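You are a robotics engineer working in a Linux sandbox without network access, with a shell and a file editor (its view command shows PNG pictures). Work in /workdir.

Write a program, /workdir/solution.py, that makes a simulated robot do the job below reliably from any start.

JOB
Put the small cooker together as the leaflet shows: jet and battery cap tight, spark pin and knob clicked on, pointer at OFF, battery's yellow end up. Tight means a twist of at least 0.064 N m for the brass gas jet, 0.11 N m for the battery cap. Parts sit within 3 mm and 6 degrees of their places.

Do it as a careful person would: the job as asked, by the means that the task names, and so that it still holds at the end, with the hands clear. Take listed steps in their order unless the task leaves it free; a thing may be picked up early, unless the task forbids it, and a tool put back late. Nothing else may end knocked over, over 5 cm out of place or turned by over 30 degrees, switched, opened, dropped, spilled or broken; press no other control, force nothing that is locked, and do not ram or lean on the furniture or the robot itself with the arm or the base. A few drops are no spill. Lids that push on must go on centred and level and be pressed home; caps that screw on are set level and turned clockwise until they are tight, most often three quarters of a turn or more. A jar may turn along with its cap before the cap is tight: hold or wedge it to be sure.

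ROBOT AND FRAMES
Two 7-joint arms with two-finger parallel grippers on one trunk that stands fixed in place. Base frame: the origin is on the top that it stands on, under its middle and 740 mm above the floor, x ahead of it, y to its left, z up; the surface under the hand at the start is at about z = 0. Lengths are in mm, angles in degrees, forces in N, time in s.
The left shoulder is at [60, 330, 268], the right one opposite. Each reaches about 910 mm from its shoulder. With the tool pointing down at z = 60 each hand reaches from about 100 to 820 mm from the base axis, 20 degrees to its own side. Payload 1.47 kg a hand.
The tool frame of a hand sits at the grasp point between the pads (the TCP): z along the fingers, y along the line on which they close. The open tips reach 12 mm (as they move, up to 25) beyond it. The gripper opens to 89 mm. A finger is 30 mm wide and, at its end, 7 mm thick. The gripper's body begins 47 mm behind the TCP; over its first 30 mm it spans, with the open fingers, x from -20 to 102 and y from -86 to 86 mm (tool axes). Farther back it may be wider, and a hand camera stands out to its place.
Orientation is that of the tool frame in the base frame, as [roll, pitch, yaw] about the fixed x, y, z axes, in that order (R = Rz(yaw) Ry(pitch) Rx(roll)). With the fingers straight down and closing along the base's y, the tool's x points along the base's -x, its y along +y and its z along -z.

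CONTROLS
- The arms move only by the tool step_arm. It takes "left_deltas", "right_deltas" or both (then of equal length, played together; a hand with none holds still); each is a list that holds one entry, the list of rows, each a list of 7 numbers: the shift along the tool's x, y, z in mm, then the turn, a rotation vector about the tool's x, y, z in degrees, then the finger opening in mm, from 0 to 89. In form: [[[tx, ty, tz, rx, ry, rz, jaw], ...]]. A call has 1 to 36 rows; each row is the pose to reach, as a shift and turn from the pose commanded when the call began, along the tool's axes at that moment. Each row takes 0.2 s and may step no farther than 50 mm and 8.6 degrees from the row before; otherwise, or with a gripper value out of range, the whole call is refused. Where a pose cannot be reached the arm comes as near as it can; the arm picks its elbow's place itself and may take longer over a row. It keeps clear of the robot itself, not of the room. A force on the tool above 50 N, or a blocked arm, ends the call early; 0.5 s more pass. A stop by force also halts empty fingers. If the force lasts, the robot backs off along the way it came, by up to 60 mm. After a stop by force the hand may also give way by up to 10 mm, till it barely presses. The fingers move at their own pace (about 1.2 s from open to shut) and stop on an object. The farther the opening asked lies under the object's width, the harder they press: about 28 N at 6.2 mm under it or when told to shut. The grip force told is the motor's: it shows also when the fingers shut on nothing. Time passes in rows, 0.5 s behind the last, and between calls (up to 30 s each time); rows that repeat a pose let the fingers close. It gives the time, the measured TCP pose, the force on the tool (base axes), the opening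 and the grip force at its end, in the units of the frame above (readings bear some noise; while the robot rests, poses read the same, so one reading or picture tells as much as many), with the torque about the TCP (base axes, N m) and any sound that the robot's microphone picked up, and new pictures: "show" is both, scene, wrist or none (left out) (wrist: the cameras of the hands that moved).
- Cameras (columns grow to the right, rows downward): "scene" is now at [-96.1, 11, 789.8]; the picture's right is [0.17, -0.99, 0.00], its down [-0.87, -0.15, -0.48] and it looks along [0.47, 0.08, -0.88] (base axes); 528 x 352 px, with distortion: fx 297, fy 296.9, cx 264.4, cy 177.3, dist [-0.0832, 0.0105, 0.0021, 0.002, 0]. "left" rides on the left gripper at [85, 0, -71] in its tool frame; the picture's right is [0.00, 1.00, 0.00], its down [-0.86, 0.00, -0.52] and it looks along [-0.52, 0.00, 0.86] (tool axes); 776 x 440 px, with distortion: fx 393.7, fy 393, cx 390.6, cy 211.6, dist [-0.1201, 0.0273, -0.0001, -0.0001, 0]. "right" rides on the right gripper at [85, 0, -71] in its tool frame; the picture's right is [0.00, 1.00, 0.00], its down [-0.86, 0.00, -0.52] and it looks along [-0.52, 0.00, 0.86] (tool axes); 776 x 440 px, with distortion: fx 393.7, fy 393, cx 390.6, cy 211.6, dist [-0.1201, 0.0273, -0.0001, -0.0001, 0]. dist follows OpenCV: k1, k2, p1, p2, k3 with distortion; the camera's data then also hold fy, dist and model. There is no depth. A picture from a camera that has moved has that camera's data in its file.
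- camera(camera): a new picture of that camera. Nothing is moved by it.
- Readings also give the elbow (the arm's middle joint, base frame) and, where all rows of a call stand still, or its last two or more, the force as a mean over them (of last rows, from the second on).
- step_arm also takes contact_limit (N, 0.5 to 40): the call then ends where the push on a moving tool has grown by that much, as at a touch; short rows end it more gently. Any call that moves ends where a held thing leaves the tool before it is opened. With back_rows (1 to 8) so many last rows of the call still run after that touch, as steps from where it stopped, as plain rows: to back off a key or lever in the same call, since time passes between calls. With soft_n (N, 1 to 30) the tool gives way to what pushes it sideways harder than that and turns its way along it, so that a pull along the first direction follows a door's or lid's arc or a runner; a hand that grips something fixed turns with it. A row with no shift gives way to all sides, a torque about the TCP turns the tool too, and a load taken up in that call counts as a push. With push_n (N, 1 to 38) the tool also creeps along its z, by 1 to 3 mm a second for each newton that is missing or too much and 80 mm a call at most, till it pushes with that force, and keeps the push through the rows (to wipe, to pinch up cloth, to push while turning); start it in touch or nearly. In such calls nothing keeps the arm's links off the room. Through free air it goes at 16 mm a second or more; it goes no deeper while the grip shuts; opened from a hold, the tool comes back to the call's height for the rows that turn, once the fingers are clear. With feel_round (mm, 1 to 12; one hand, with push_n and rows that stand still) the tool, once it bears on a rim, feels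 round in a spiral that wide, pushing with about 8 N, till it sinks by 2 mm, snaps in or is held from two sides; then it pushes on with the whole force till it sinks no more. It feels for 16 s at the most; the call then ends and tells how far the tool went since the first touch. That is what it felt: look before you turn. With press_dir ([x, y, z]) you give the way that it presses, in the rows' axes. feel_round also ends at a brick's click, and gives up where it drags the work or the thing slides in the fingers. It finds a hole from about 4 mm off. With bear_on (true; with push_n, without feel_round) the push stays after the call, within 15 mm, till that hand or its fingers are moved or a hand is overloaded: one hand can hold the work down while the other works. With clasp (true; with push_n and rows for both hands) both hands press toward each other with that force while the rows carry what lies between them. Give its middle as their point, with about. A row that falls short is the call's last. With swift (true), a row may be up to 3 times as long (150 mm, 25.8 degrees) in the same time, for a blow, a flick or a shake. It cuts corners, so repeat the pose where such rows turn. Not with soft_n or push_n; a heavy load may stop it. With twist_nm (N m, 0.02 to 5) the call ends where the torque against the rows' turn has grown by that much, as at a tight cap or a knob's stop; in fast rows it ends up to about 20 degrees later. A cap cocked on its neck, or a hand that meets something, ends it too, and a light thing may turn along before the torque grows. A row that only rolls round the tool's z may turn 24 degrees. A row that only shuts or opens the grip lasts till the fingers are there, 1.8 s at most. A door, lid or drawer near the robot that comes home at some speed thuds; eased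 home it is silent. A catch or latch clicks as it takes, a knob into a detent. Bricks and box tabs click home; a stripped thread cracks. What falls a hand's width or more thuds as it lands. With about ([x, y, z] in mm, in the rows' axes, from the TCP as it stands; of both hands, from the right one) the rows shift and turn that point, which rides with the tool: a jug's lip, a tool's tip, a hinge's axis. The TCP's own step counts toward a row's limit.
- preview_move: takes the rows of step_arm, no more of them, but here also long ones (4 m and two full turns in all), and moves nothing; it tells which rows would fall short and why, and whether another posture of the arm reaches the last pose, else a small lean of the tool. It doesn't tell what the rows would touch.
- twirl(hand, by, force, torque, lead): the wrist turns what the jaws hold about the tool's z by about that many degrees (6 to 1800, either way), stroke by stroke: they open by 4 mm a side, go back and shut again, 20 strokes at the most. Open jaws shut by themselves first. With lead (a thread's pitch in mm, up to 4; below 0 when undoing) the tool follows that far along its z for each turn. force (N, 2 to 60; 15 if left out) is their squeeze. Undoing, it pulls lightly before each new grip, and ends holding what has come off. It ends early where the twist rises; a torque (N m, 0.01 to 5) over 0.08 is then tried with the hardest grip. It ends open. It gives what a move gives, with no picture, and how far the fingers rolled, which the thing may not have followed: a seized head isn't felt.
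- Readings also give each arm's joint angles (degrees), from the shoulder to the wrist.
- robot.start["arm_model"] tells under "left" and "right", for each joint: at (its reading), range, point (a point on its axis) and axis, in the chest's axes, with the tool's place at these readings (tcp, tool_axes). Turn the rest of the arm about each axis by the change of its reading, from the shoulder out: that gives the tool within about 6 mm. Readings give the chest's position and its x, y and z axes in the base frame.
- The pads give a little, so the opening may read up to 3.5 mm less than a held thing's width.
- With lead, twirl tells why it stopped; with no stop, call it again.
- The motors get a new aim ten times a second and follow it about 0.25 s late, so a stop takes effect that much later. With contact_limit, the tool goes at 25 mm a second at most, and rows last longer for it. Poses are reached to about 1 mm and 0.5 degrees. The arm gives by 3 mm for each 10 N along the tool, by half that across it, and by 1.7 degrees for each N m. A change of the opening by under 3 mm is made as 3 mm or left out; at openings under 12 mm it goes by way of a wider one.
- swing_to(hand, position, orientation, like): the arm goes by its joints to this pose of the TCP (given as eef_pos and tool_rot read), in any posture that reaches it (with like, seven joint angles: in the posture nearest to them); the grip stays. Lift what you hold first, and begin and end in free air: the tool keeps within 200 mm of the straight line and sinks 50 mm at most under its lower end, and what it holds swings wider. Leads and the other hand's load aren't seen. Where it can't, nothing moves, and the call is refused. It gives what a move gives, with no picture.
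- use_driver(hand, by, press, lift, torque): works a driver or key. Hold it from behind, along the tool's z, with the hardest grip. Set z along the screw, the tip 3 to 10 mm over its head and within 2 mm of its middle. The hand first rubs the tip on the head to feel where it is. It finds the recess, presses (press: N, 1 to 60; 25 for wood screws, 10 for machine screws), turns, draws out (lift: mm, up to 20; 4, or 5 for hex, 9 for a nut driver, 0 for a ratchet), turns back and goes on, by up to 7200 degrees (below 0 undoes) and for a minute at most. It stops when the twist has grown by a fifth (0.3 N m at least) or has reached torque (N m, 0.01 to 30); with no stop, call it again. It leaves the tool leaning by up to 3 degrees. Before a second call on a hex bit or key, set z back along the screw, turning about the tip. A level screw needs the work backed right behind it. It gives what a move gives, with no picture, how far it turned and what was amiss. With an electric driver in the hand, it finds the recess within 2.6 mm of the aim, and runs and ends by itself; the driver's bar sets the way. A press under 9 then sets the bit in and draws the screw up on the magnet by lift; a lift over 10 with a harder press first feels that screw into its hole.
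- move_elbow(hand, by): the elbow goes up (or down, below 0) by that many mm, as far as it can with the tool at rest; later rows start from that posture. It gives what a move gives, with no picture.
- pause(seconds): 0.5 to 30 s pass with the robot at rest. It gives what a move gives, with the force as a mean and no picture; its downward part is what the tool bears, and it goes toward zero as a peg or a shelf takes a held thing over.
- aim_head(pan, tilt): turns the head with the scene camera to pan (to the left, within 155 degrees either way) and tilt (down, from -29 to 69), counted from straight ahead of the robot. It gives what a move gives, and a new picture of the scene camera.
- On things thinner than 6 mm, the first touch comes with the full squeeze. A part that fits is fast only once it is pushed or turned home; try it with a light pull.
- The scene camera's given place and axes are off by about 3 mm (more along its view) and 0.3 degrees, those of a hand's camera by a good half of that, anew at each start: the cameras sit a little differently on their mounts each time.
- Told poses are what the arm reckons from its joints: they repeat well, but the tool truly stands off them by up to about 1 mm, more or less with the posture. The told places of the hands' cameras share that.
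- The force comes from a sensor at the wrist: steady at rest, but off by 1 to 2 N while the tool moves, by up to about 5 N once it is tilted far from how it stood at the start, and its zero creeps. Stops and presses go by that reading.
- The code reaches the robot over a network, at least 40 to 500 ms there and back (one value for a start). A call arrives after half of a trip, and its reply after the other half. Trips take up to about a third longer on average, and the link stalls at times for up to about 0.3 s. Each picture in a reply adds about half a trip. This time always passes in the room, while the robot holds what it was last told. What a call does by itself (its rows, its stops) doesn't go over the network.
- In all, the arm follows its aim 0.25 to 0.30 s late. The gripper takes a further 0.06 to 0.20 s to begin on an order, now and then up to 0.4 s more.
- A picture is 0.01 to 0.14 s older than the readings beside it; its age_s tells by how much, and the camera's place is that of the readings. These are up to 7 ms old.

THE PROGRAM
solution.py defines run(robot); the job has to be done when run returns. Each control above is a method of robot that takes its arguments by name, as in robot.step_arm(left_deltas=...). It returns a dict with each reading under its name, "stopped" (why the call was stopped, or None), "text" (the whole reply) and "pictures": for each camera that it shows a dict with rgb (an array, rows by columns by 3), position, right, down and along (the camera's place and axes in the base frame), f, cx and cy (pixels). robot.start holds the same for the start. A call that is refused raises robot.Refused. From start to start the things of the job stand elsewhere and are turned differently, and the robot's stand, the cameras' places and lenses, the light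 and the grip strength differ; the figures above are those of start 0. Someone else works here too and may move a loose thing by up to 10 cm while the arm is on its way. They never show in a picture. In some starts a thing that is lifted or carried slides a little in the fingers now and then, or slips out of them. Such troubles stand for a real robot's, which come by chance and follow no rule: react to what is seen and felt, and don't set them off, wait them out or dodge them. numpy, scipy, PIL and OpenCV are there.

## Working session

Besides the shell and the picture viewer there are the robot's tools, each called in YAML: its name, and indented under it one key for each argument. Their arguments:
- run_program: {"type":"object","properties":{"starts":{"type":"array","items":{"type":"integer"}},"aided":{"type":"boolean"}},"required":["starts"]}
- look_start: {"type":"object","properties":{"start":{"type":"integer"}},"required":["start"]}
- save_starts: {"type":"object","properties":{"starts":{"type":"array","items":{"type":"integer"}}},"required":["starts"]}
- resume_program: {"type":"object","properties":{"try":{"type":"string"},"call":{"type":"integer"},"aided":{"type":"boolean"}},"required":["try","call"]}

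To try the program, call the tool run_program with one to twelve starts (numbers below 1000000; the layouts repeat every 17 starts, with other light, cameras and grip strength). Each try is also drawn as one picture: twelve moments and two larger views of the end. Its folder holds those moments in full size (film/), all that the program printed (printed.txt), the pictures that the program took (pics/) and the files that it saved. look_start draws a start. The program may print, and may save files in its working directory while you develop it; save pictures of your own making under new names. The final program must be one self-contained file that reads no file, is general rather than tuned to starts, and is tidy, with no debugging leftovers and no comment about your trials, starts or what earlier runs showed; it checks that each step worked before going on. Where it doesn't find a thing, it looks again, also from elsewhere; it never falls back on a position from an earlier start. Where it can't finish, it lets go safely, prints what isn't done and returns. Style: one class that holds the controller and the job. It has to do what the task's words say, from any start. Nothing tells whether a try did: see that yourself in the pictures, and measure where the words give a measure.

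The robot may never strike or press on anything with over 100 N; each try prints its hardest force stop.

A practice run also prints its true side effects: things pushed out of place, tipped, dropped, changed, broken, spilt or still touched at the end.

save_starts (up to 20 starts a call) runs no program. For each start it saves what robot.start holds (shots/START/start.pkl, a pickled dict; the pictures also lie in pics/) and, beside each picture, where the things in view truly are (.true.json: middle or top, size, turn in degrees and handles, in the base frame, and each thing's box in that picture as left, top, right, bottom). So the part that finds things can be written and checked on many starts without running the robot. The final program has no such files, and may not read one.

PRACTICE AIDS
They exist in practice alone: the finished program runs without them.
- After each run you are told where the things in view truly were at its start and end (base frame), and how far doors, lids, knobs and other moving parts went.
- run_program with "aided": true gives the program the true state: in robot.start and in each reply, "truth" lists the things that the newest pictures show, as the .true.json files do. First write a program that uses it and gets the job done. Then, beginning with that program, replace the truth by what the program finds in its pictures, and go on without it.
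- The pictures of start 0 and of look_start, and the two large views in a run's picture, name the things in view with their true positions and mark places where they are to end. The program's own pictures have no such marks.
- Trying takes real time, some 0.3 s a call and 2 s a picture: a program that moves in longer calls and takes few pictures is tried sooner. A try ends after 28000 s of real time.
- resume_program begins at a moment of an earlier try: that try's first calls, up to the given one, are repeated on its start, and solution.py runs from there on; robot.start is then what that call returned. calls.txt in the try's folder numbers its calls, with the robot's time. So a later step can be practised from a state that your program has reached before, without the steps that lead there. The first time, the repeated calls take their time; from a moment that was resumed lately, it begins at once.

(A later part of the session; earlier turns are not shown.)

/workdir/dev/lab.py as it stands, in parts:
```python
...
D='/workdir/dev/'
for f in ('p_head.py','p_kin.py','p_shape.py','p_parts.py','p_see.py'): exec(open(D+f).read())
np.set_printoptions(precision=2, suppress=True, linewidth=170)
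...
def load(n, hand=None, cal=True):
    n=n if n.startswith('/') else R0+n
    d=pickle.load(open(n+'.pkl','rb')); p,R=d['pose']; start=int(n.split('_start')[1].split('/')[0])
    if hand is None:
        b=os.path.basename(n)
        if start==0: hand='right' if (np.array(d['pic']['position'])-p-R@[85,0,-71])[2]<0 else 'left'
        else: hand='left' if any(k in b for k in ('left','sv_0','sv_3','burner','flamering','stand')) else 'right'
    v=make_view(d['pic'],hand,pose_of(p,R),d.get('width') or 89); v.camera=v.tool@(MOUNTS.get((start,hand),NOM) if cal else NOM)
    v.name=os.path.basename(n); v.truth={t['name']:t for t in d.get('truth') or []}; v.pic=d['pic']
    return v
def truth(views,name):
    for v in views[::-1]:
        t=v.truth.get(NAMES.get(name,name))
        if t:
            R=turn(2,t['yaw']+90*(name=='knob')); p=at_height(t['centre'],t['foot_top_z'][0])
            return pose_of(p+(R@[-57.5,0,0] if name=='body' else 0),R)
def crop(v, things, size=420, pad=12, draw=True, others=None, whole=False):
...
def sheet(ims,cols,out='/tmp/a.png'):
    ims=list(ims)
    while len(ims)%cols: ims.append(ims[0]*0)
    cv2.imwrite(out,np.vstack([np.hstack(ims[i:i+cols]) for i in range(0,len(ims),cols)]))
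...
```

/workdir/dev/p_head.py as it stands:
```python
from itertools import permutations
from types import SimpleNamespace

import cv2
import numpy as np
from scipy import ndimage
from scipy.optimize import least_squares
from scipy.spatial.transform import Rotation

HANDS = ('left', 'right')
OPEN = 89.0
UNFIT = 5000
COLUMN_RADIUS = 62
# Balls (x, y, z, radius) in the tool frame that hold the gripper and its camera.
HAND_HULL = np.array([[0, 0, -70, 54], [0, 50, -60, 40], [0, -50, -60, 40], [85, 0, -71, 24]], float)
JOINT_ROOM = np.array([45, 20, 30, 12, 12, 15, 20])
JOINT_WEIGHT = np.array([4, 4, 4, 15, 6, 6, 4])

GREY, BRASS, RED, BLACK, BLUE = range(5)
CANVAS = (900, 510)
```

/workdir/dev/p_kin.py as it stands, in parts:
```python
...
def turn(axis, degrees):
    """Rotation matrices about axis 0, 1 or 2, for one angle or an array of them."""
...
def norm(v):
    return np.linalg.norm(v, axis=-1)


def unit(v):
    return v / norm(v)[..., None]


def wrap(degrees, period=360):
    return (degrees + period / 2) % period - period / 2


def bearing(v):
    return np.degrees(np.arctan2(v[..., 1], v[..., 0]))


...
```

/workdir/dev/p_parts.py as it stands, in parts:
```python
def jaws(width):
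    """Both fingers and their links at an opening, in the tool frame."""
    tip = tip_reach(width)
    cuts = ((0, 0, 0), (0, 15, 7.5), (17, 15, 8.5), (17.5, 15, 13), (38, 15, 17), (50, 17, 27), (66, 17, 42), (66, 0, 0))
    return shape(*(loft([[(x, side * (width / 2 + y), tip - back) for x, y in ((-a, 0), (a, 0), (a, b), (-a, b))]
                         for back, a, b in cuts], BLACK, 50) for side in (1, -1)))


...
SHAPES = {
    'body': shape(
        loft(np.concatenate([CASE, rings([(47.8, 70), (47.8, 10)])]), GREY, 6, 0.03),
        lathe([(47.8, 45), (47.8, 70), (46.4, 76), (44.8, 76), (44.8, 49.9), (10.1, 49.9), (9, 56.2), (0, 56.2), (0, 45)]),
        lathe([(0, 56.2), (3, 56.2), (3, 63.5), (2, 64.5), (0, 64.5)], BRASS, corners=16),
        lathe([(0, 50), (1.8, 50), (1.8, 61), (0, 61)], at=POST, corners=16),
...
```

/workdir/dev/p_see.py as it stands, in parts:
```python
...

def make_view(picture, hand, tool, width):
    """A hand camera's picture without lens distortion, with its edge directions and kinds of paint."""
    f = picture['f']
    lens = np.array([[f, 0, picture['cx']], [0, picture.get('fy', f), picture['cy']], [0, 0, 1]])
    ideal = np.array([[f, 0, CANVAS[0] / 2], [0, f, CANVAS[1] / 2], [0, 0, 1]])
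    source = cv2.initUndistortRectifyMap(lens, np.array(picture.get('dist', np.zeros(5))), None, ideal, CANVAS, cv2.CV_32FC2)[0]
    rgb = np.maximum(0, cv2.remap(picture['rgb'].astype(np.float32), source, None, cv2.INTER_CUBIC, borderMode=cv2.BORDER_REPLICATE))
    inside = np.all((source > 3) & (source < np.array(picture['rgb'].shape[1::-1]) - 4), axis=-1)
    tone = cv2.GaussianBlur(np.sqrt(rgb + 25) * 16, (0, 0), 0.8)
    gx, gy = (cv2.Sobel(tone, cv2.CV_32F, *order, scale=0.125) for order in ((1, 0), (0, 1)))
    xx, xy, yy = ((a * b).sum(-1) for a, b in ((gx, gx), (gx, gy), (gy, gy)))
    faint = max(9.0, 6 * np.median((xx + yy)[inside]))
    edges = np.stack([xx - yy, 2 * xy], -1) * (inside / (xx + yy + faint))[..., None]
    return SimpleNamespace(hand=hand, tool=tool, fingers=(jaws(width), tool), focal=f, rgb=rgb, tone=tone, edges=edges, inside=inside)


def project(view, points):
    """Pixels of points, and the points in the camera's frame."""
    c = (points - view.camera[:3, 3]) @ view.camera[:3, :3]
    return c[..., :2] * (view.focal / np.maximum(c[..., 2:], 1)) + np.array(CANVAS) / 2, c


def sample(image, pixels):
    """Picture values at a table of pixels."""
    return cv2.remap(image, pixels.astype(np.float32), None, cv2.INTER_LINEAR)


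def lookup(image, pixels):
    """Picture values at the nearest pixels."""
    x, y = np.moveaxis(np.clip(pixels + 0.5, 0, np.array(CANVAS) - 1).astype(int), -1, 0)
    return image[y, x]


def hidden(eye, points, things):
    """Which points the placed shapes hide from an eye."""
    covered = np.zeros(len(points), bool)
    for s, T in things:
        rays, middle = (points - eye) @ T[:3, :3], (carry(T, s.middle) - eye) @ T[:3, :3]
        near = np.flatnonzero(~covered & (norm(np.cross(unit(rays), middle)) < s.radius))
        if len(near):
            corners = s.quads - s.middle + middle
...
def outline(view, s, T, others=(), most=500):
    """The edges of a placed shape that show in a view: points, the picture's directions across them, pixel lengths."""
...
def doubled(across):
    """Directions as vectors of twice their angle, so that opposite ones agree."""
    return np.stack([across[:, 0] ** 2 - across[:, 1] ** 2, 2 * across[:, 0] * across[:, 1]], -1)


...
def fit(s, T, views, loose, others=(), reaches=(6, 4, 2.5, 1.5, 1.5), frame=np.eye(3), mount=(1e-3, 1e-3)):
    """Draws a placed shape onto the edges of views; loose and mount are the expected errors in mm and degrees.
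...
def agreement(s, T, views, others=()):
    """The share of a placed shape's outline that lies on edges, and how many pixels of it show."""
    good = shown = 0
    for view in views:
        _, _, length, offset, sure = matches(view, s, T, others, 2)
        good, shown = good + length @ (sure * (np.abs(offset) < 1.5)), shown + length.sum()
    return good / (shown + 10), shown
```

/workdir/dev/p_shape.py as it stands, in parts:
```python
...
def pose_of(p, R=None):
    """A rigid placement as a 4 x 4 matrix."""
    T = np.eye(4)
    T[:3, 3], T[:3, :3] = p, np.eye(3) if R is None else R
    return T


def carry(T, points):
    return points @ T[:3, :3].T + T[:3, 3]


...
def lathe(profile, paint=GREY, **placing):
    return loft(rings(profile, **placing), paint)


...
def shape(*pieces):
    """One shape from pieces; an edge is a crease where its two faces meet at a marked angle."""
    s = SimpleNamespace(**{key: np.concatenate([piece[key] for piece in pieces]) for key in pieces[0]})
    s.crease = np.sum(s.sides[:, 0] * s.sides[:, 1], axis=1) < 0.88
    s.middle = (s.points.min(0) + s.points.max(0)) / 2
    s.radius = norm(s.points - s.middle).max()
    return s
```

View /workdir/start0/pics/000_scene.png

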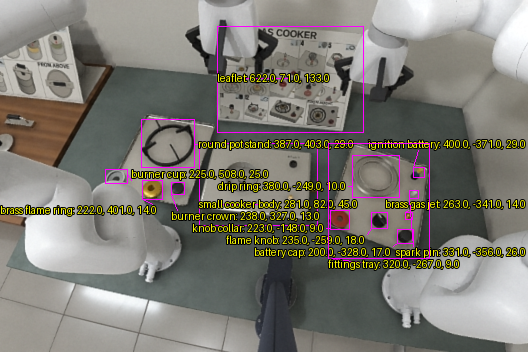

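```bash
cd /workdir; ls runs/024_start5 runs/025_start13; cat shots/0/pics/000_scene.true.json | head -c 5000; cat dev/sheet.py
```

```text
runs/024_start5:
brassgasjet_0.pkl
brassgasjet_0.png
cal_left_0.pkl
cal_left_0.png
cal_left_1.pkl
cal_left_1.png
cal_left_2.pkl
cal_left_2.png
cal_left_3.pkl
cal_left_3.png
cal_left_4.pkl
cal_left_4.png
cal_left_5.pkl
cal_left_5.png
cal_left_6.pkl
cal_left_6.png
cal_right_0.pkl
cal_right_0.png
cal_right_1.pkl
cal_right_1.png
cal_right_2.pkl
cal_right_2.png
cal_right_3.pkl
cal_right_3.png
cal_right_4.pkl
cal_right_4.png
cal_right_5.pkl
cal_right_5.png
cal_right_6.pkl
cal_right_6.png
calls.txt
film
film.png
pics
printed.txt
solution.py
start_left.pkl
start_left.png
start_right.pkl
start_right.png
sv_0.pkl
sv_0.png
sv_1.pkl
sv_1.png
sv_2.pkl
sv_2.png
sv_3.pkl
sv_3.png

runs/025_start13:
batterycap_0.pkl
batterycap_0.png
batterycap_1.pkl
batterycap_1.png
brassflamering_0.pkl
brassflamering_0.png
brassflamering_1.pkl
brassflamering_1.png
brassgasjet_0.pkl
brassgasjet_0.png
brassgasjet_1.pkl
brassgasjet_1.png
burnercrown_0.pkl
burnercrown_0.png
burnercrown_1.pkl
burnercrown_1.png
burnercup_0.pkl
burnercup_0.png
burnercup_1.pkl
burnercup_1.png
calls.txt
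dripring_0.pkl
dripring_0.png
dripring_1.pkl
dripring_1.png
film
film.png
flameknob_0.pkl
flameknob_0.png
flameknob_1.pkl
flameknob_1.png
ignitionbattery_0.pkl
ignitionbattery_0.png
ignitionbattery_1.pkl
ignitionbattery_1.png
knobcollar_0.pkl
knobcollar_0.png
knobcollar_1.pkl
knobcollar_1.png
pics
printed.txt
roundpotstand_0.pkl
roundpotstand_0.png
roundpotstand_1.pkl
roundpotstand_1.png
solution.py
sparkpin_0.pkl
sparkpin_0.png
sparkpin_1.pkl
sparkpin_1.png
sv_0.pkl
sv_0.png
sv_2.pkl
sv_2.png
{"time_s": 0.0, "things": [{"name": "small cooker body", "centre": [281.0, 82.0, 45.0], "size": [315.0, 210.0, 90.0], "yaw": -87.0, "tilt": 0, "foot_top_z": [0.0, 90.0], "box": [199, 143, 317, 225]}, {"name": "burner cup", "centre": [225.0, 508.0, 25.0], "size": [58.0, 58.0, 41.0], "yaw": -27.0, "tilt": 0, "foot_top_z": [4.0, 45.0], "box": [105, 169, 127, 183]}, {"name": "drip ring", "centre": [380.0, -249.0, 10.0], "size": [140.0, 140.0, 12.0], "yaw": -102.0, "tilt": 0, "foot_top_z": [4.0, 16.0], "box": [352, 155, 399, 197]}, {"name": "brass flame ring", "centre": [222.0, 401.0, 14.0], "size": [58.0, 58.0, 19.0], "yaw": 79.0, "tilt": 2, "foot_top_z": [4.0, 25.0], "box": [142, 180, 162, 199]}, {"name": "burner crown", "centre": [238.0, 327.0, 13.0], "size": [38.0, 38.0, 17.0], "yaw": -92.0, "tilt": 0, "foot_top_z": [4.0, 21.0], "box": [171, 182, 184, 194]}, {"name": "round pot stand", "centre": [387.0, 403.0, 29.0], "size": [160.0, 160.0, 50.0], "yaw": -92.0, "tilt": 0, "foot_top_z": [4.0, 54.0], "box": [141, 119, 194, 167]}, {"name": "knob collar", "centre": [223.0, -148.0, 9.0], "size": [52.0, 52.0, 9.0], "yaw": -176.0, "tilt": 0, "foot_top_z": [4.0, 13.0], "box": [330, 210, 349, 229]}, {"name": "ignition battery", "centre": [400.0, -371.0, 29.0], "size": [14.0, 14.0, 50.0], "yaw":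 -102.0, "tilt": 0, "foot_top_z": [4.0, 54.0], "box": [413, 167, 424, 177]}, {"name": "brass gas jet", "centre": [263.0, -341.0, 14.0], "size": [15.0, 17.0, 19.0], "yaw": 78.0, "tilt": 0, "foot_top_z": [4.0, 23.0], "box": [405, 212, 412, 219]}, {"name": "spark pin", "centre": [331.0, -356.0, 26.0], "size": [12.0, 12.0, 43.0], "yaw": 78.0, "tilt": 0, "foot_top_z": [4.0, 47.0], "box": [409, 190, 418, 198]}, {"name": "flame knob", "centre": [235.0, -259.0, 18.0], "size": [38.0, 38.0, 27.0], "yaw": -52.0, "tilt": 0, "foot_top_z": [4.0, 31.0], "box": [371, 212, 387, 228]}, {"name": "battery cap", "centre": [200.0, -328.0, 17.0], "size": [33.0, 33.0, 25.0], "yaw": 78.0, "tilt": 0, "foot_top_z": [4.0, 29.0], "box": [397, 229, 413, 243]}, {"name": "fittings tray", "centre": [320.0, -267.0, 9.0], "size": [250.0, 300.0, 18.0], "yaw": -102.0, "tilt": 0, "foot_top_z": [0.0, 18.0], "box": [328, 143, 429, 258]}, {"name": "leaflet", "centre": [622.0, 71.0, 133.0], "size": [420.0, 193.0, 265.0], "yaw": -87.0, "tilt": 0, "foot_top_z": [0.0, 265.0], "box": [217, 26, 363, 132]}]}import sys, cv2, numpy as np
# sheet.py out cols scale x0 y0 x1 y1 files...
out, cols, sc = sys.argv[1], int(sys.argv[2]), float(sys.argv[3])
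x0, y0, x1, y1 = map(int, sys.argv[4:8])
ims = []
for f in sys.argv[8:]:
    im = cv2.imread(f if f.endswith('.png') else f + '.png')[y0:y1, x0:x1]
    im = cv2.resize(im, None, fx=sc, fy=sc, interpolation=cv2.INTER_CUBIC if sc > 1 else cv2.INTER_AREA)
    cv2.putText(im, f.split('/')[-1].replace('.png', ''), (4, 14), 0, 0.5, (0, 0, 255), 1)
    ims.append(im)
h = max(i.shape[0] for i in ims); w = max(i.shape[1] for i in ims)
ims = [cv2.copyMakeBorder(i, 0, h - i.shape[0], 0, w - i.shape[1], cv2.BORDER_CONSTANT) for i in ims]
while len(ims) % cols: ims.append(ims[0] * 0)
cv2.imwrite(out, np.vstack([np.hstack(ims[i:i + cols]) for i in range(0, len(ims), cols)]))
```

```bash
cd /workdir; python3 dev/sheet.py /tmp/a.png 2 1 0 0 776 440 runs/024_start5/sv_{0,3,1,2} runs/024_start11/sv_{0,3,1,2}
```

```text
(no output)
```

View /tmp/a.png

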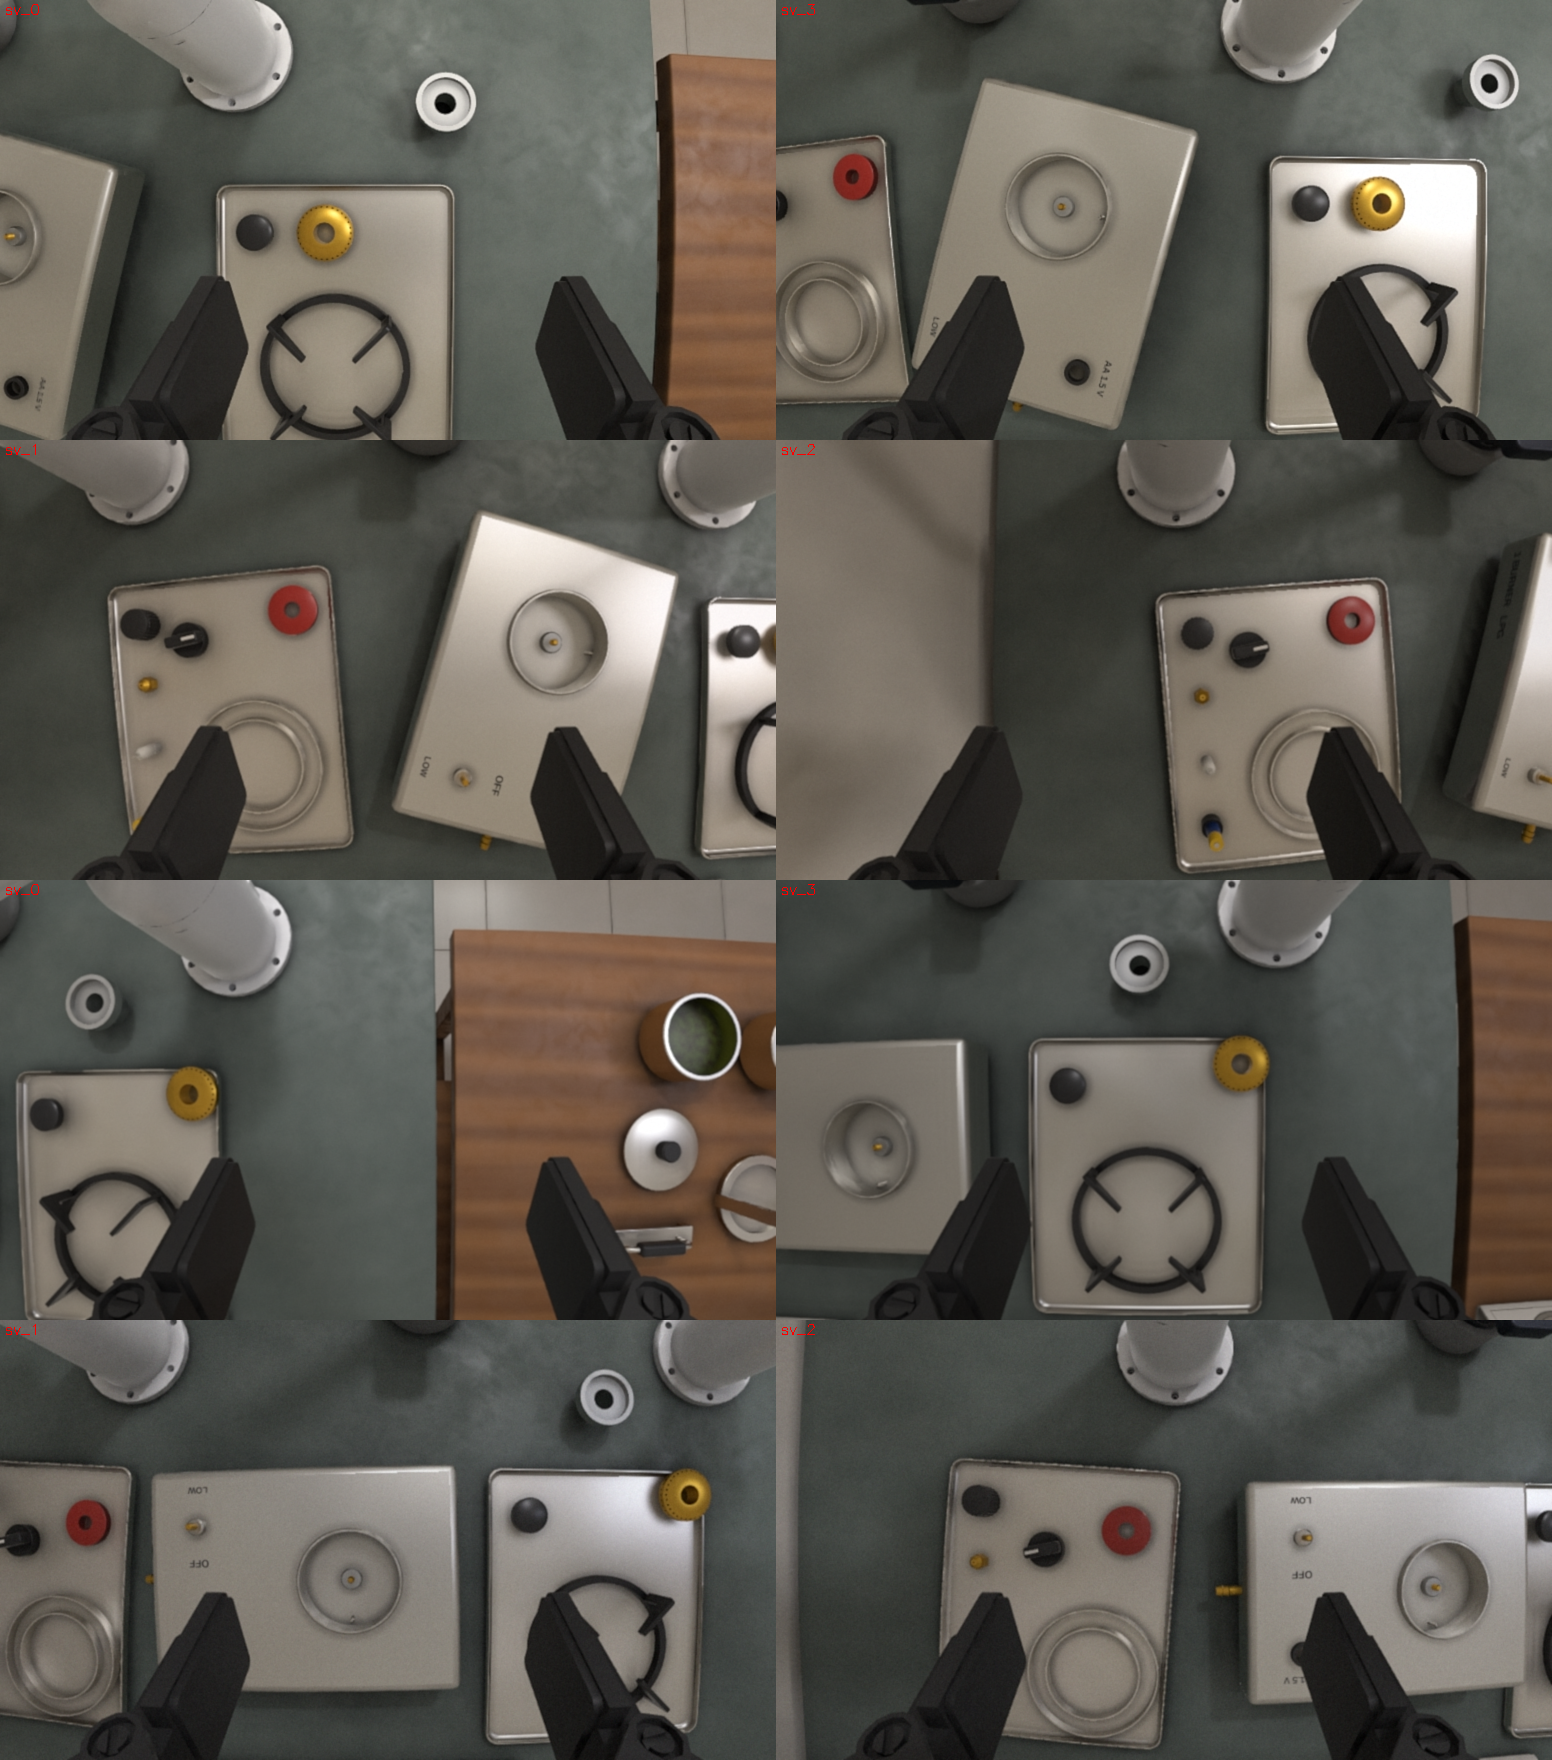

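```bash
cd /workdir/dev; python3 - <<'EOF'
import re
s=open('p_see.py').read()
old=s[s.index('def make_view'):s.index('def project')]
new='''def make_view(picture, hand, tool, width):
    """A hand camera's picture without lens distortion, with its edge directions and kinds of paint."""
    f = picture['f']
    lens = np.array([[f, 0, picture['cx']], [0, picture.get('fy', f), picture['cy']], [0, 0, 1]])
    ideal = np.array([[f, 0, CANVAS[0] / 2], [0, f, CANVAS[1] / 2], [0, 0, 1]])
    bend = np.array(picture.get('dist', np.zeros(5)))
    source = cv2.initUndistortRectifyMap(lens, bend, None, ideal, CANVAS, cv2.CV_32FC2)[0]
    rgb = cv2.remap(picture['rgb'].astype(np.float32), source, None, cv2.INTER_CUBIC, borderMode=cv2.BORDER_REPLICATE)
    rgb = np.maximum(rgb, 0)
    inside = np.all((source > 3) & (source < np.array(picture['rgb'].shape[1::-1]) - 4), axis=-1)
    tone = cv2.GaussianBlur(np.sqrt(rgb + 25) * 16, (0, 0), 0.8)
    gx, gy = (cv2.Sobel(tone, cv2.CV_32F, *order, scale=0.125) for order in ((1, 0), (0, 1)))
    xx, xy, yy = ((a * b).sum(-1) for a, b in ((gx, gx), (gx, gy), (gy, gy)))
    faint = max(9.0, 6 * np.median((xx + yy)[inside]))
    edges = np.stack([xx - yy, 2 * xy], -1) * (inside / (xx + yy + faint))[..., None]
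    view = SimpleNamespace(hand=hand, tool=tool, camera=told_camera(picture), fingers=(jaws(width), tool), focal=f,
                           tone=tone, edges=edges.astype(np.float32), inside=inside)
    covered = np.zeros(inside.shape, np.uint8)
    for quad in project(view, carry(tool, view.fingers[0].quads))[0]:
        cv2.fillConvexPoly(covered, quad.astype(np.int32), 1)
    view.free = inside & (covered == 0)
    view.paints = paints_of(cv2.GaussianBlur(rgb, (0, 0), 0.7), inside, view.free)
    return view


def told_camera(picture):
    axes = Rotation.from_matrix(np.array([picture[key] for key in ('right', 'down', 'along')]).T)
    return pose_of(picture['position'], axes.as_matrix())


def paints_of(rgb, inside, free):
    """The kind of paint at each pixel; the colour cast comes from pale areas, the black level from the fingers."""
    light = rgb.mean(-1) + 1
    pale = inside & (light >= np.median(light[inside])) & (np.ptp(rgb, axis=-1) < 0.3 * light)
    if pale.any():
        rgb = rgb / np.median(rgb[pale] / light[pale, None], axis=0)
    red, yellow = np.moveaxis(-np.diff(rgb, axis=-1), -1, 0) / (3 * light + 30)
    dark = light < 2.2 * np.median(light[inside & ~free])
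    kinds = [yellow < -0.07, yellow > np.maximum(0.09, red), red > 0.1, dark]
    return np.select(kinds, [BLUE, BRASS, RED, BLACK], GREY).astype(np.uint8)


'''
s=s.replace(old,new)
s+='''

def skin(view, s, T, others=(), most=150):
    """Points spread over the faces of a placed shape that show in a view, and their paints."""
    eye, middles = view.camera[:3, 3], s.quads.mean(1)
    facing = np.sum(unit((eye - T[:3, 3]) @ T[:3, :3] - middles) * s.normals, axis=1)
    share = np.cumsum(s.areas * np.maximum(0, facing - 0.15))
    index = np.searchsorted(share, (np.arange(most) + 0.5) / most * share[-1])
    points = carry(T, middles[index])
    keep = ~hidden(eye, points, [(s, T), *others])
    return points[keep], s.paints[index][keep]


def rating(s, T, views, others=()):
    """How well views bear out a placed shape, by its edges and each of its paints: from 0 to 1."""
    right, count = np.zeros(5), np.zeros(5)
    for view in views:
        points, paints = skin(view, s, T, others)
        pixels = project(view, points)[0]
        free = lookup(view.free, pixels)
        right += np.bincount(paints, free & (lookup(view.paints, pixels) == paints), 5)
        count += np.bincount(paints, free, 5)
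    weight = np.minimum(count / 5, 1)
    return agreement(s, T, views, others)[0] * np.sqrt(weight @ (right / np.maximum(count, 1)) / (weight.sum() + 1e-6))


def scan(s, views, spots, placings, step):
    """Rough scores of a shape, for each placing shifted to each spot of a grid with that step."""
    on_edge, length_seen, painted, skin_seen = np.zeros((4, len(placings), len(spots)))
    tiles = np.unique(np.round(spots / max(110, 3 * s.radius) * [1, 1, 4]), axis=0, return_inverse=True)[1].ravel()
    for view in views:
        pixels, c = project(view, spots + [0, 0, s.middle[2]])
        seen = np.all(np.abs(pixels / CANVAS - 0.5) < 0.5, axis=1) & (c[:, 2] > 40)
        if not seen.any():
            continue
        blur = 0.4 * step * view.focal / np.median(c[seen, 2])
        edges = cv2.GaussianBlur(view.edges * view.free[..., None], (0, 0), blur)
        for tile in np.unique(tiles[seen]):
            index = np.flatnonzero(seen & (tiles == tile))
            middle = spots[index].mean(0)
            shifts = spots[index, None] - middle
            for k, placing in enumerate(placings):
                T = pose_of(middle) @ placing
                points, across, length, _ = outline(view, s, T, most=90)
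                pixels = project(view, points + shifts)[0]
                on_edge[k, index] += np.einsum('snk,nk->s', sample(edges, pixels), doubled(across) * length[:, None])
                length_seen[k, index] += lookup(view.free, pixels) @ length
                points, paints = skin(view, s, T, most=24)
                pixels = project(view, points + shifts)[0]
                free = lookup(view.free, pixels)
                painted[k, index] += np.sum(free & (lookup(view.paints, pixels) == paints), axis=1)
                skin_seen[k, index] += free.sum(1)
    return on_edge / (length_seen + 0.2 * length_seen.max() + 1) * (0.2 + painted / (skin_seen + 1))


def grid(low, high, step):
    """Points that cover a rectangle of the table."""
    x, y = np.meshgrid(*(np.arange(a, b + step / 2, step) for a, b in zip(low[:2], high[:2])))
    return np.stack([x, y, 0 * x], -1).reshape(-1, 3).astype(float)
'''
open('p_see.py','w').write(s)
s=open('lab.py').read()
s=s.replace("v.pic=d['pic']","v.pic=d['pic']; v.rgb=(v.tone/16)**2-25")
open('lab.py','w').write(s)
EOF
cat > t13.py <<'EOF'
from lab import *
ims=[]
for st in (5,6,7,8,11,13):
  for k in (1,3):
    t=time.time(); v=load('024_start%d/sv_%d'%(st,k)); 
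    col=np.array([[160,160,160],[0,200,255],[0,0,255],[0,0,0],[255,0,0]],np.uint8)[v.paints]; col[~v.free]=(0,90,0)
    ims.append(cv2.resize(col,(540,306),interpolation=cv2.INTER_AREA))
print(time.time()-t)
sheet(ims,3)
EOF
python3 t13.py
```

```text
0.10061264038085938
```

View /tmp/a.png

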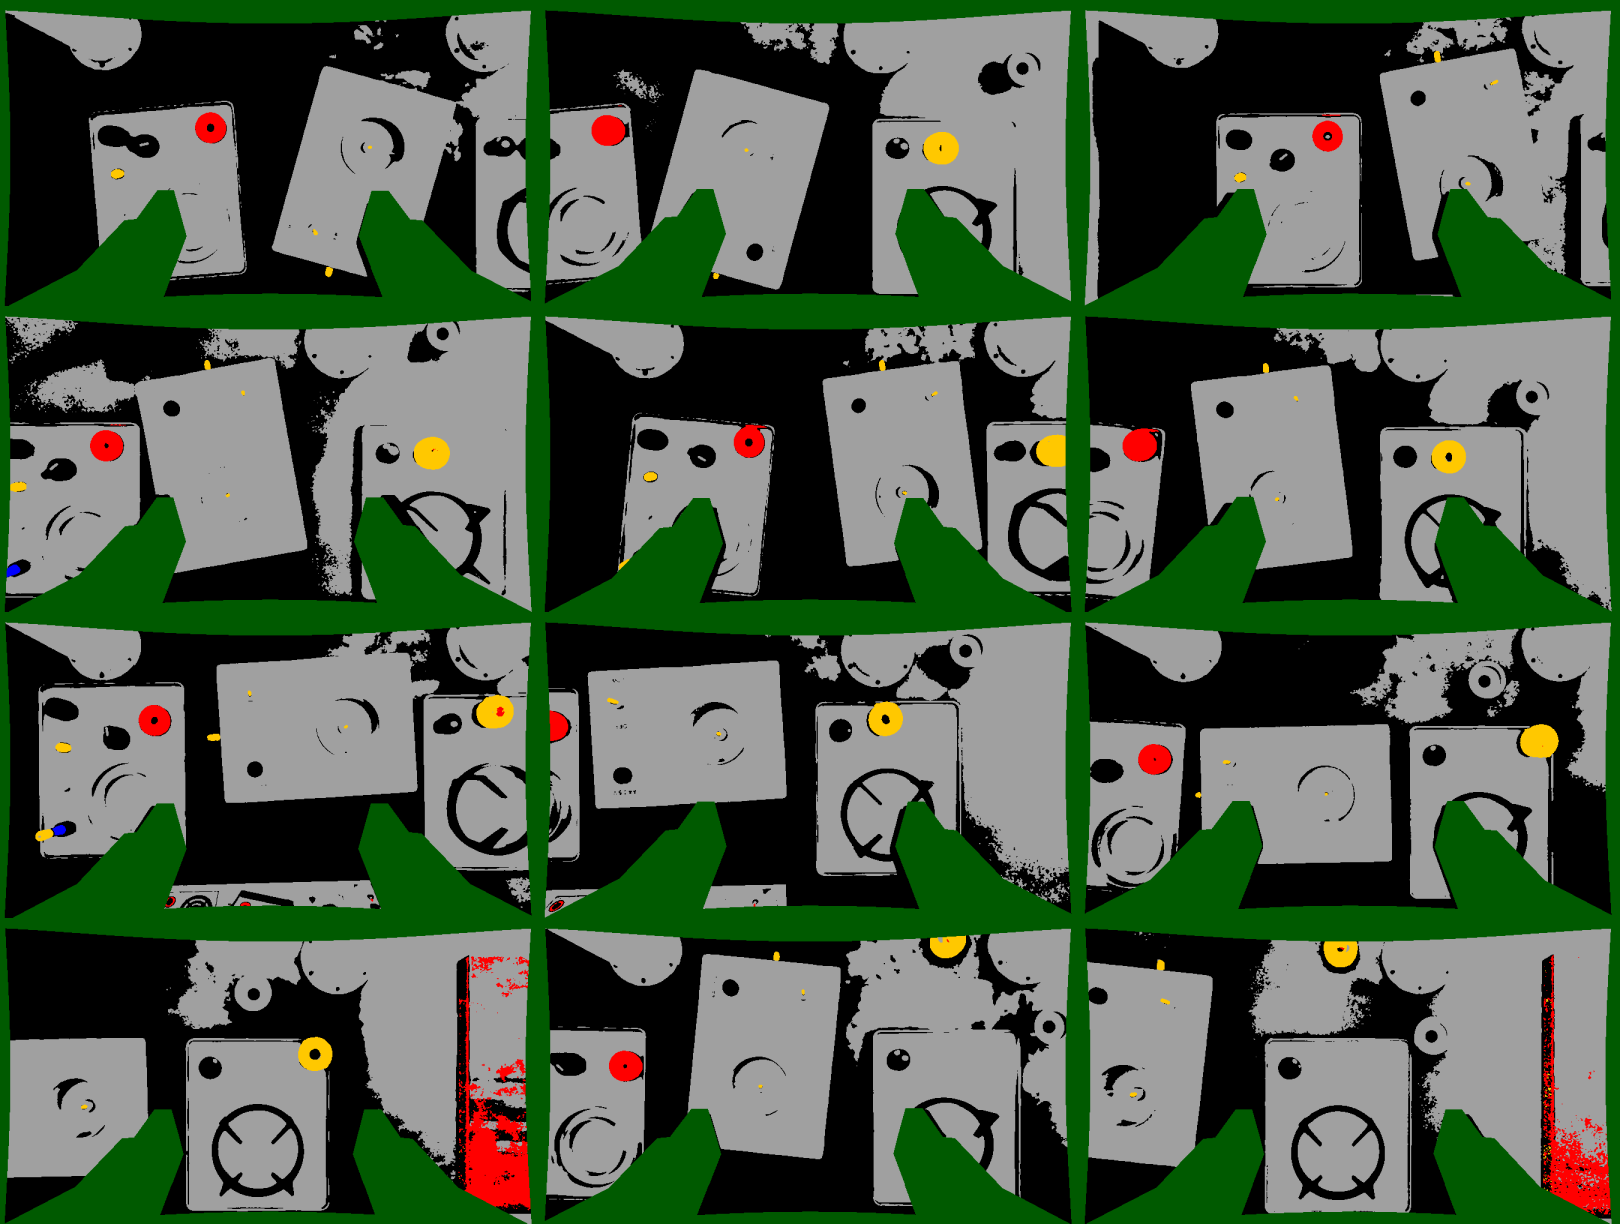

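```bash
cd /workdir/dev; python3 - <<'EOF'
s=open('p_see.py').read()
s=s.replace('''    view.free = inside & (covered == 0)
    view.paints = paints_of(cv2.GaussianBlur(rgb, (0, 0), 0.7), inside, view.free)
''','''    view.free = inside & (cv2.dilate(covered, np.ones((13, 13), np.uint8)) == 0)
    view.paints = paints_of(cv2.GaussianBlur(rgb, (0, 0), 0.7), inside, inside & (covered > 0))
''').replace('def paints_of(rgb, inside, free)','def paints_of(rgb, inside, fingers)').replace('light[inside & ~free]','light[fingers]')
s+='''

def peaks(scores, spots, count, apart):
    """The best placing and spot of a scan, then the next best ones that lie apart."""
    best = scores.max(0)
    for _ in range(count):
        k = best.argmax()
        if best[k] <= 0:
            return
        yield scores[:, k].argmax(), spots[k]
        best = np.where(norm(spots - spots[k]) < apart, 0, best)


def search(s, views, spots, others=(), count=4):
    """Likely placements of an upright shape among spots, each with its rating, the best first."""
    rough = [pose_of([0, 0, 0], turn(2, yaw)) for yaw in s.rough_yaws]
    fine = [pose_of([0, 0, 0], turn(2, yaw)) for yaw in s.yaws]
    found = []
    for k, spot in peaks(scan(s.core, views, spots, rough, s.step), spots, count, 4 * s.step):
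        T = pose_of(spot) @ rough[k]
        T = fit(s.core, T, views, [s.step, s.step, 1.5, .1, .1, 0.01 + 2 * (len(rough) > 1)], others, (2 * s.step, s.step, 2.5))[0]
        if len(fine) > len(rough):
            T = pose_of(T[:3, 3]) @ fine[scan(s, views, T[None, :3, 3], fine, s.step).argmax()]
        T = fit(s, T, views, [2, 2, 1.5, s.tilt, s.tilt, 0.01 + 5 * (len(fine) > 1)], others, (3, 2, 1.5))[0]
        found.append((rating(s, T, views, others), T))
    return sorted(found, key=lambda f: -f[0])
'''
open('p_see.py','w').write(s)
EOF
cat > t14.py <<'EOF'
from lab import *
S=SHAPES
WELL=lathe([(47.8, 45), (47.8, 70), (46.4, 76), (44.8, 76), (44.8, 49.9), (10.1, 49.9), (9, 56.2), (0, 56.2), (0, 45)])
for n,s in S.items(): s.core=s; s.rough_yaws=[0]; s.yaws=[0]; s.step=2.5; s.tilt=1
S['body'].core=shape(WELL, lathe([(0, 56.2), (3, 56.2), (3, 63.5), (2, 64.5), (0, 64.5)], BRASS, corners=16), lathe([(47.8,69),(70,69),(70,70),(47.8,70)])); S['body'].core=shape(WELL); S['body'].yaws=np.arange(0,360,2); S['body'].step=3; S['body'].tilt=.1
t=S['tray']; t.rough_yaws=t.yaws=np.arange(0,180,4); t.step=9; t.tilt=.1
S['knob'].core=shape(lathe([(0, 0), (19, 0), (19, 11), (0, 11)], BLACK)); S['knob'].yaws=np.arange(0,360,10)
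S['pot stand'].core=shape(lathe([(71.9, 0), (79.7, 0), (79.7, 10), (71.9, 10)], BLACK, corners=72)); S['pot stand'].yaws=np.arange(0,90,3);S['pot stand'].step=4
S['jet'].yaws=np.arange(0,60,10)
S['flame ring'].tilt=8
names=sys.argv[2:] or [n for n in S if n!='other tray']
for st in eval(sys.argv[1]):
    views=[load('024_start%d/sv_%d'%(st,k)) for k in range(4)]
    print('START',st)
    for n in names:
        s=S[n]; t=time.time(); spots=grid((0,-620),(540,700),s.step); spots[:,2]=0 if n in('body','tray') else 3
        f=search(s,views,spots)
        Tt=truth(views,n if n!='tray' else 'fittings tray')
        print('%-12s %.1fs'%(n,time.time()-t),' | '.join('%.2f %s'%(r,('OK %.1f z%.1f yaw %.0f'%(norm((T-Tt)[:2,3]),(T-Tt)[2,3],wrap(bearing(T[:,0])-bearing(Tt[:,0]))) if Tt is not None and norm((T-Tt)[:2,3])<6 else np.round(T[:2,3]).astype(int))) for r,T in f))
EOF
python3 t14.py '(5,11)'
```

```text
START 5
body         4.4s 0.63 OK 0.5 z-1.3 yaw -0 | 0.41 OK 4.3 z-0.9 yaw 1 | 0.34 [255 122] | 0.29 [255 104]
tray         7.8s 0.64 OK 1.1 z1.4 yaw 180 | 0.46 [357 440] | 0.25 [ 312 -244] | 0.20 [421 440]
jet          2.0s 0.61 OK 1.1 z-1.3 yaw -54 | 0.51 [ 460 -287] | 0.30 [255 434] | 0.29 [235 425]
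spark pin    2.2s 0.32 [ 327 -178] | 0.24 [112 346] | 0.22 [ 195 -172] | 0.20 [456 372]
burner cup   1.8s 0.76 OK 0.4 z2.4 yaw 43 | 0.39 [122 560] | 0.36 OK 5.4 z2.8 yaw 43 | 0.22 [241 103]
drip ring    2.2s 0.69 OK 1.5 z-2.9 yaw 85 | 0.60 OK 4.6 z3.8 yaw 85 | 0.48 OK 4.9 z-5.5 yaw 85 | 0.32 [ 384 -162]
flame ring   1.7s 0.84 OK 1.0 z1.4 yaw 90 | 0.42 OK 5.8 z-1.0 yaw 90 | 0.33 OK 4.4 z-2.2 yaw 90 | 0.22 [252 444]
crown        1.8s 0.68 OK 1.0 z0.0 yaw 90 | 0.65 [ 254 -255] | 0.48 [ 237 -311] | 0.38 OK 5.3 z-2.3 yaw 90
collar       2.3s 0.88 OK 0.1 z-2.0 yaw -87 | 0.57 OK 2.0 z1.4 yaw -87 | 0.35 OK 4.7 z-3.3 yaw -87 | 0.19 [ 208 -131]
knob         2.2s 0.71 OK 0.6 z-1.7 yaw -1 | 0.26 [253 357] | 0.24 [253 360] | 0.21 [ 235 -311]
battery      1.8s 0.61 OK 1.2 z-1.0 yaw 85 | 0.22 [ 300 -307] | 0.17 [ 298 -282] | 0.11 [269 430]
battery cap  2.1s 0.85 OK 1.0 z-0.6 yaw -95 | 0.49 [ 254 -254] | 0.41 [253 359] | 0.26 [256 348]
pot stand    1.2s 0.73 OK 0.8 z0.0 yaw 90 | 0.28 [405 442] | 0.17 [  47 -332] | 0.13 [ 47 330]
START 11
body         4.0s 0.64 OK 1.3 z-0.7 yaw -0 | 0.40 OK 4.7 z0.1 yaw 0 | 0.30 [315 -65] | 0.20 [ 395 -396]
tray         7.7s 0.63 OK 2.6 z2.0 yaw 180 | 0.49 [354 192] | 0.28 [308 192] | 0.21 [469 192]
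jet          2.0s 0.58 OK 0.6 z-0.7 yaw -57 | 0.24 [234 287] | 0.23 [251 294] | 0.23 [251 279]
spark pin    2.1s 0.20 [ 27 376] | 0.19 [ 212 -182] | 0.18 [ 212 -172] | 0.17 [ 211 -191]
burner cup   1.8s 0.74 OK 0.9 z0.2 yaw 163 | 0.39 OK 4.8 z0.9 yaw 163 | 0.35 [138 184] | 0.27 [133 193]
drip ring    2.1s 0.65 OK 0.6 z-1.0 yaw 103 | 0.47 OK 4.9 z4.7 yaw 103 | 0.46 OK 5.9 z-2.9 yaw 103 | 0.45 [ 412 -409]
flame ring   1.8s 0.80 OK 0.4 z2.7 yaw 102 | 0.49 OK 3.0 z-2.8 yaw 102 | 0.37 OK 5.3 z-1.9 yaw 102 | 0.34 [237 288]
crown        1.7s 0.84 OK 0.5 z-0.2 yaw 90 | 0.68 [ 278 -466] | 0.52 [ 227 -537] | 0.32 [253 116]
collar       2.1s 0.89 OK 0.3 z-1.0 yaw 94 | 0.40 OK 5.0 z-1.0 yaw 94 | 0.32 OK 5.1 z-1.0 yaw 94 | 0.30 OK 5.7 z-0.4 yaw 94
knob         2.3s 0.73 OK 0.3 z-0.6 yaw 0 | 0.31 [253 107] | 0.28 [ 278 -459] | 0.26 [ 228 -540]
battery      1.8s 0.32 [ 290 -525] | 0.12 [252 278] | 0.08 [213 293] | 0.08 [248 296]
battery cap  2.1s 0.77 OK 1.3 z-1.9 yaw -86 | 0.52 [ 278 -465] | 0.45 [252 108] | 0.35 [255 102]
pot stand    1.3s 0.75 OK 0.7 z0.2 yaw 90 | 0.26 [398 183] | 0.16 [  48 -332] | 0.10 [ 47 329]
```

```bash
cd /workdir/dev; cat > t15.py <<'EOF'
from lab import *
ims=[]
for st in (5,6,7,8,11,13):
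    views=[load('024_start%d/sv_%d'%(st,k)) for k in range(4)]
    for n in ('spark pin','battery'):
        s=SHAPES[n]; T=truth(views,n)
        if T is None: print(st,n,'no truth'); ims+=[np.zeros((200,200,3),np.uint8)]*4; continue
        T=fit(s,T,views[1:3],[.5,.5,.5,.1,.1,.1])[0]
        print(st,n,T[:3,3],[ '%.2f/%d'%agreement(s,T,[v]) for v in views], rating(s,T,views))
        for v in views[1:3]: ims+=[crop(v,[(s,T)],200,draw=False),crop(v,[(s,T)],200)]
sheet(ims,8)
EOF
python3 t15.py
```

```text
5 spark pin [ 371.75 -297.34    3.97] ['0.00/0', '0.36/116', '0.39/87', '0.00/0'] 0.3831282109217249
5 battery [ 442.22 -291.56    4.03] ['0.00/0', '0.00/0', '0.60/191', '0.00/0'] 0.5821056862454
6 spark pin [ 382.72 -224.81    3.97] ['0.00/0', '0.00/0', '0.55/94', '0.33/62'] 0.4888084517566121
6 battery [ 452.6  -224.95    3.79] ['0.00/0', '0.00/0', '0.63/194', '0.28/79'] 0.5288479897810358
7 spark pin [ 366.1  -328.      3.85] ['0.00/0', '0.43/118', '0.36/84', '0.00/0'] 0.41852768760928605
7 battery [ 435.4  -334.85    3.9 ] ['0.00/0', '0.56/208', '0.62/187', '0.00/0'] 0.5858329769399396
8 spark pin [ 308.6  -395.96    3.92] ['0.00/0', '0.45/130', '0.33/79', '0.00/0'] 0.4255117479233068
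8 battery [ 378.59 -395.18    4.08] ['0.00/0', '0.57/236', '0.69/176', '0.00/0'] 0.6244306137713385
11 spark pin [ 362. -546.    4.] ['0.00/0', '0.00/0', '0.00/0', '0.00/0'] 0.0
11 battery [ 432. -551.    4.] ['0.00/0', '0.00/0', '0.00/0', '0.00/0'] 0.0
13 spark pin [ 371. -540.    4.] ['0.00/0', '0.00/0', '0.00/0', '0.00/0'] 0.0
13 battery [ 441. -541.    4.] ['0.00/0', '0.00/0', '0.00/0', '0.00/0'] 0.0
```

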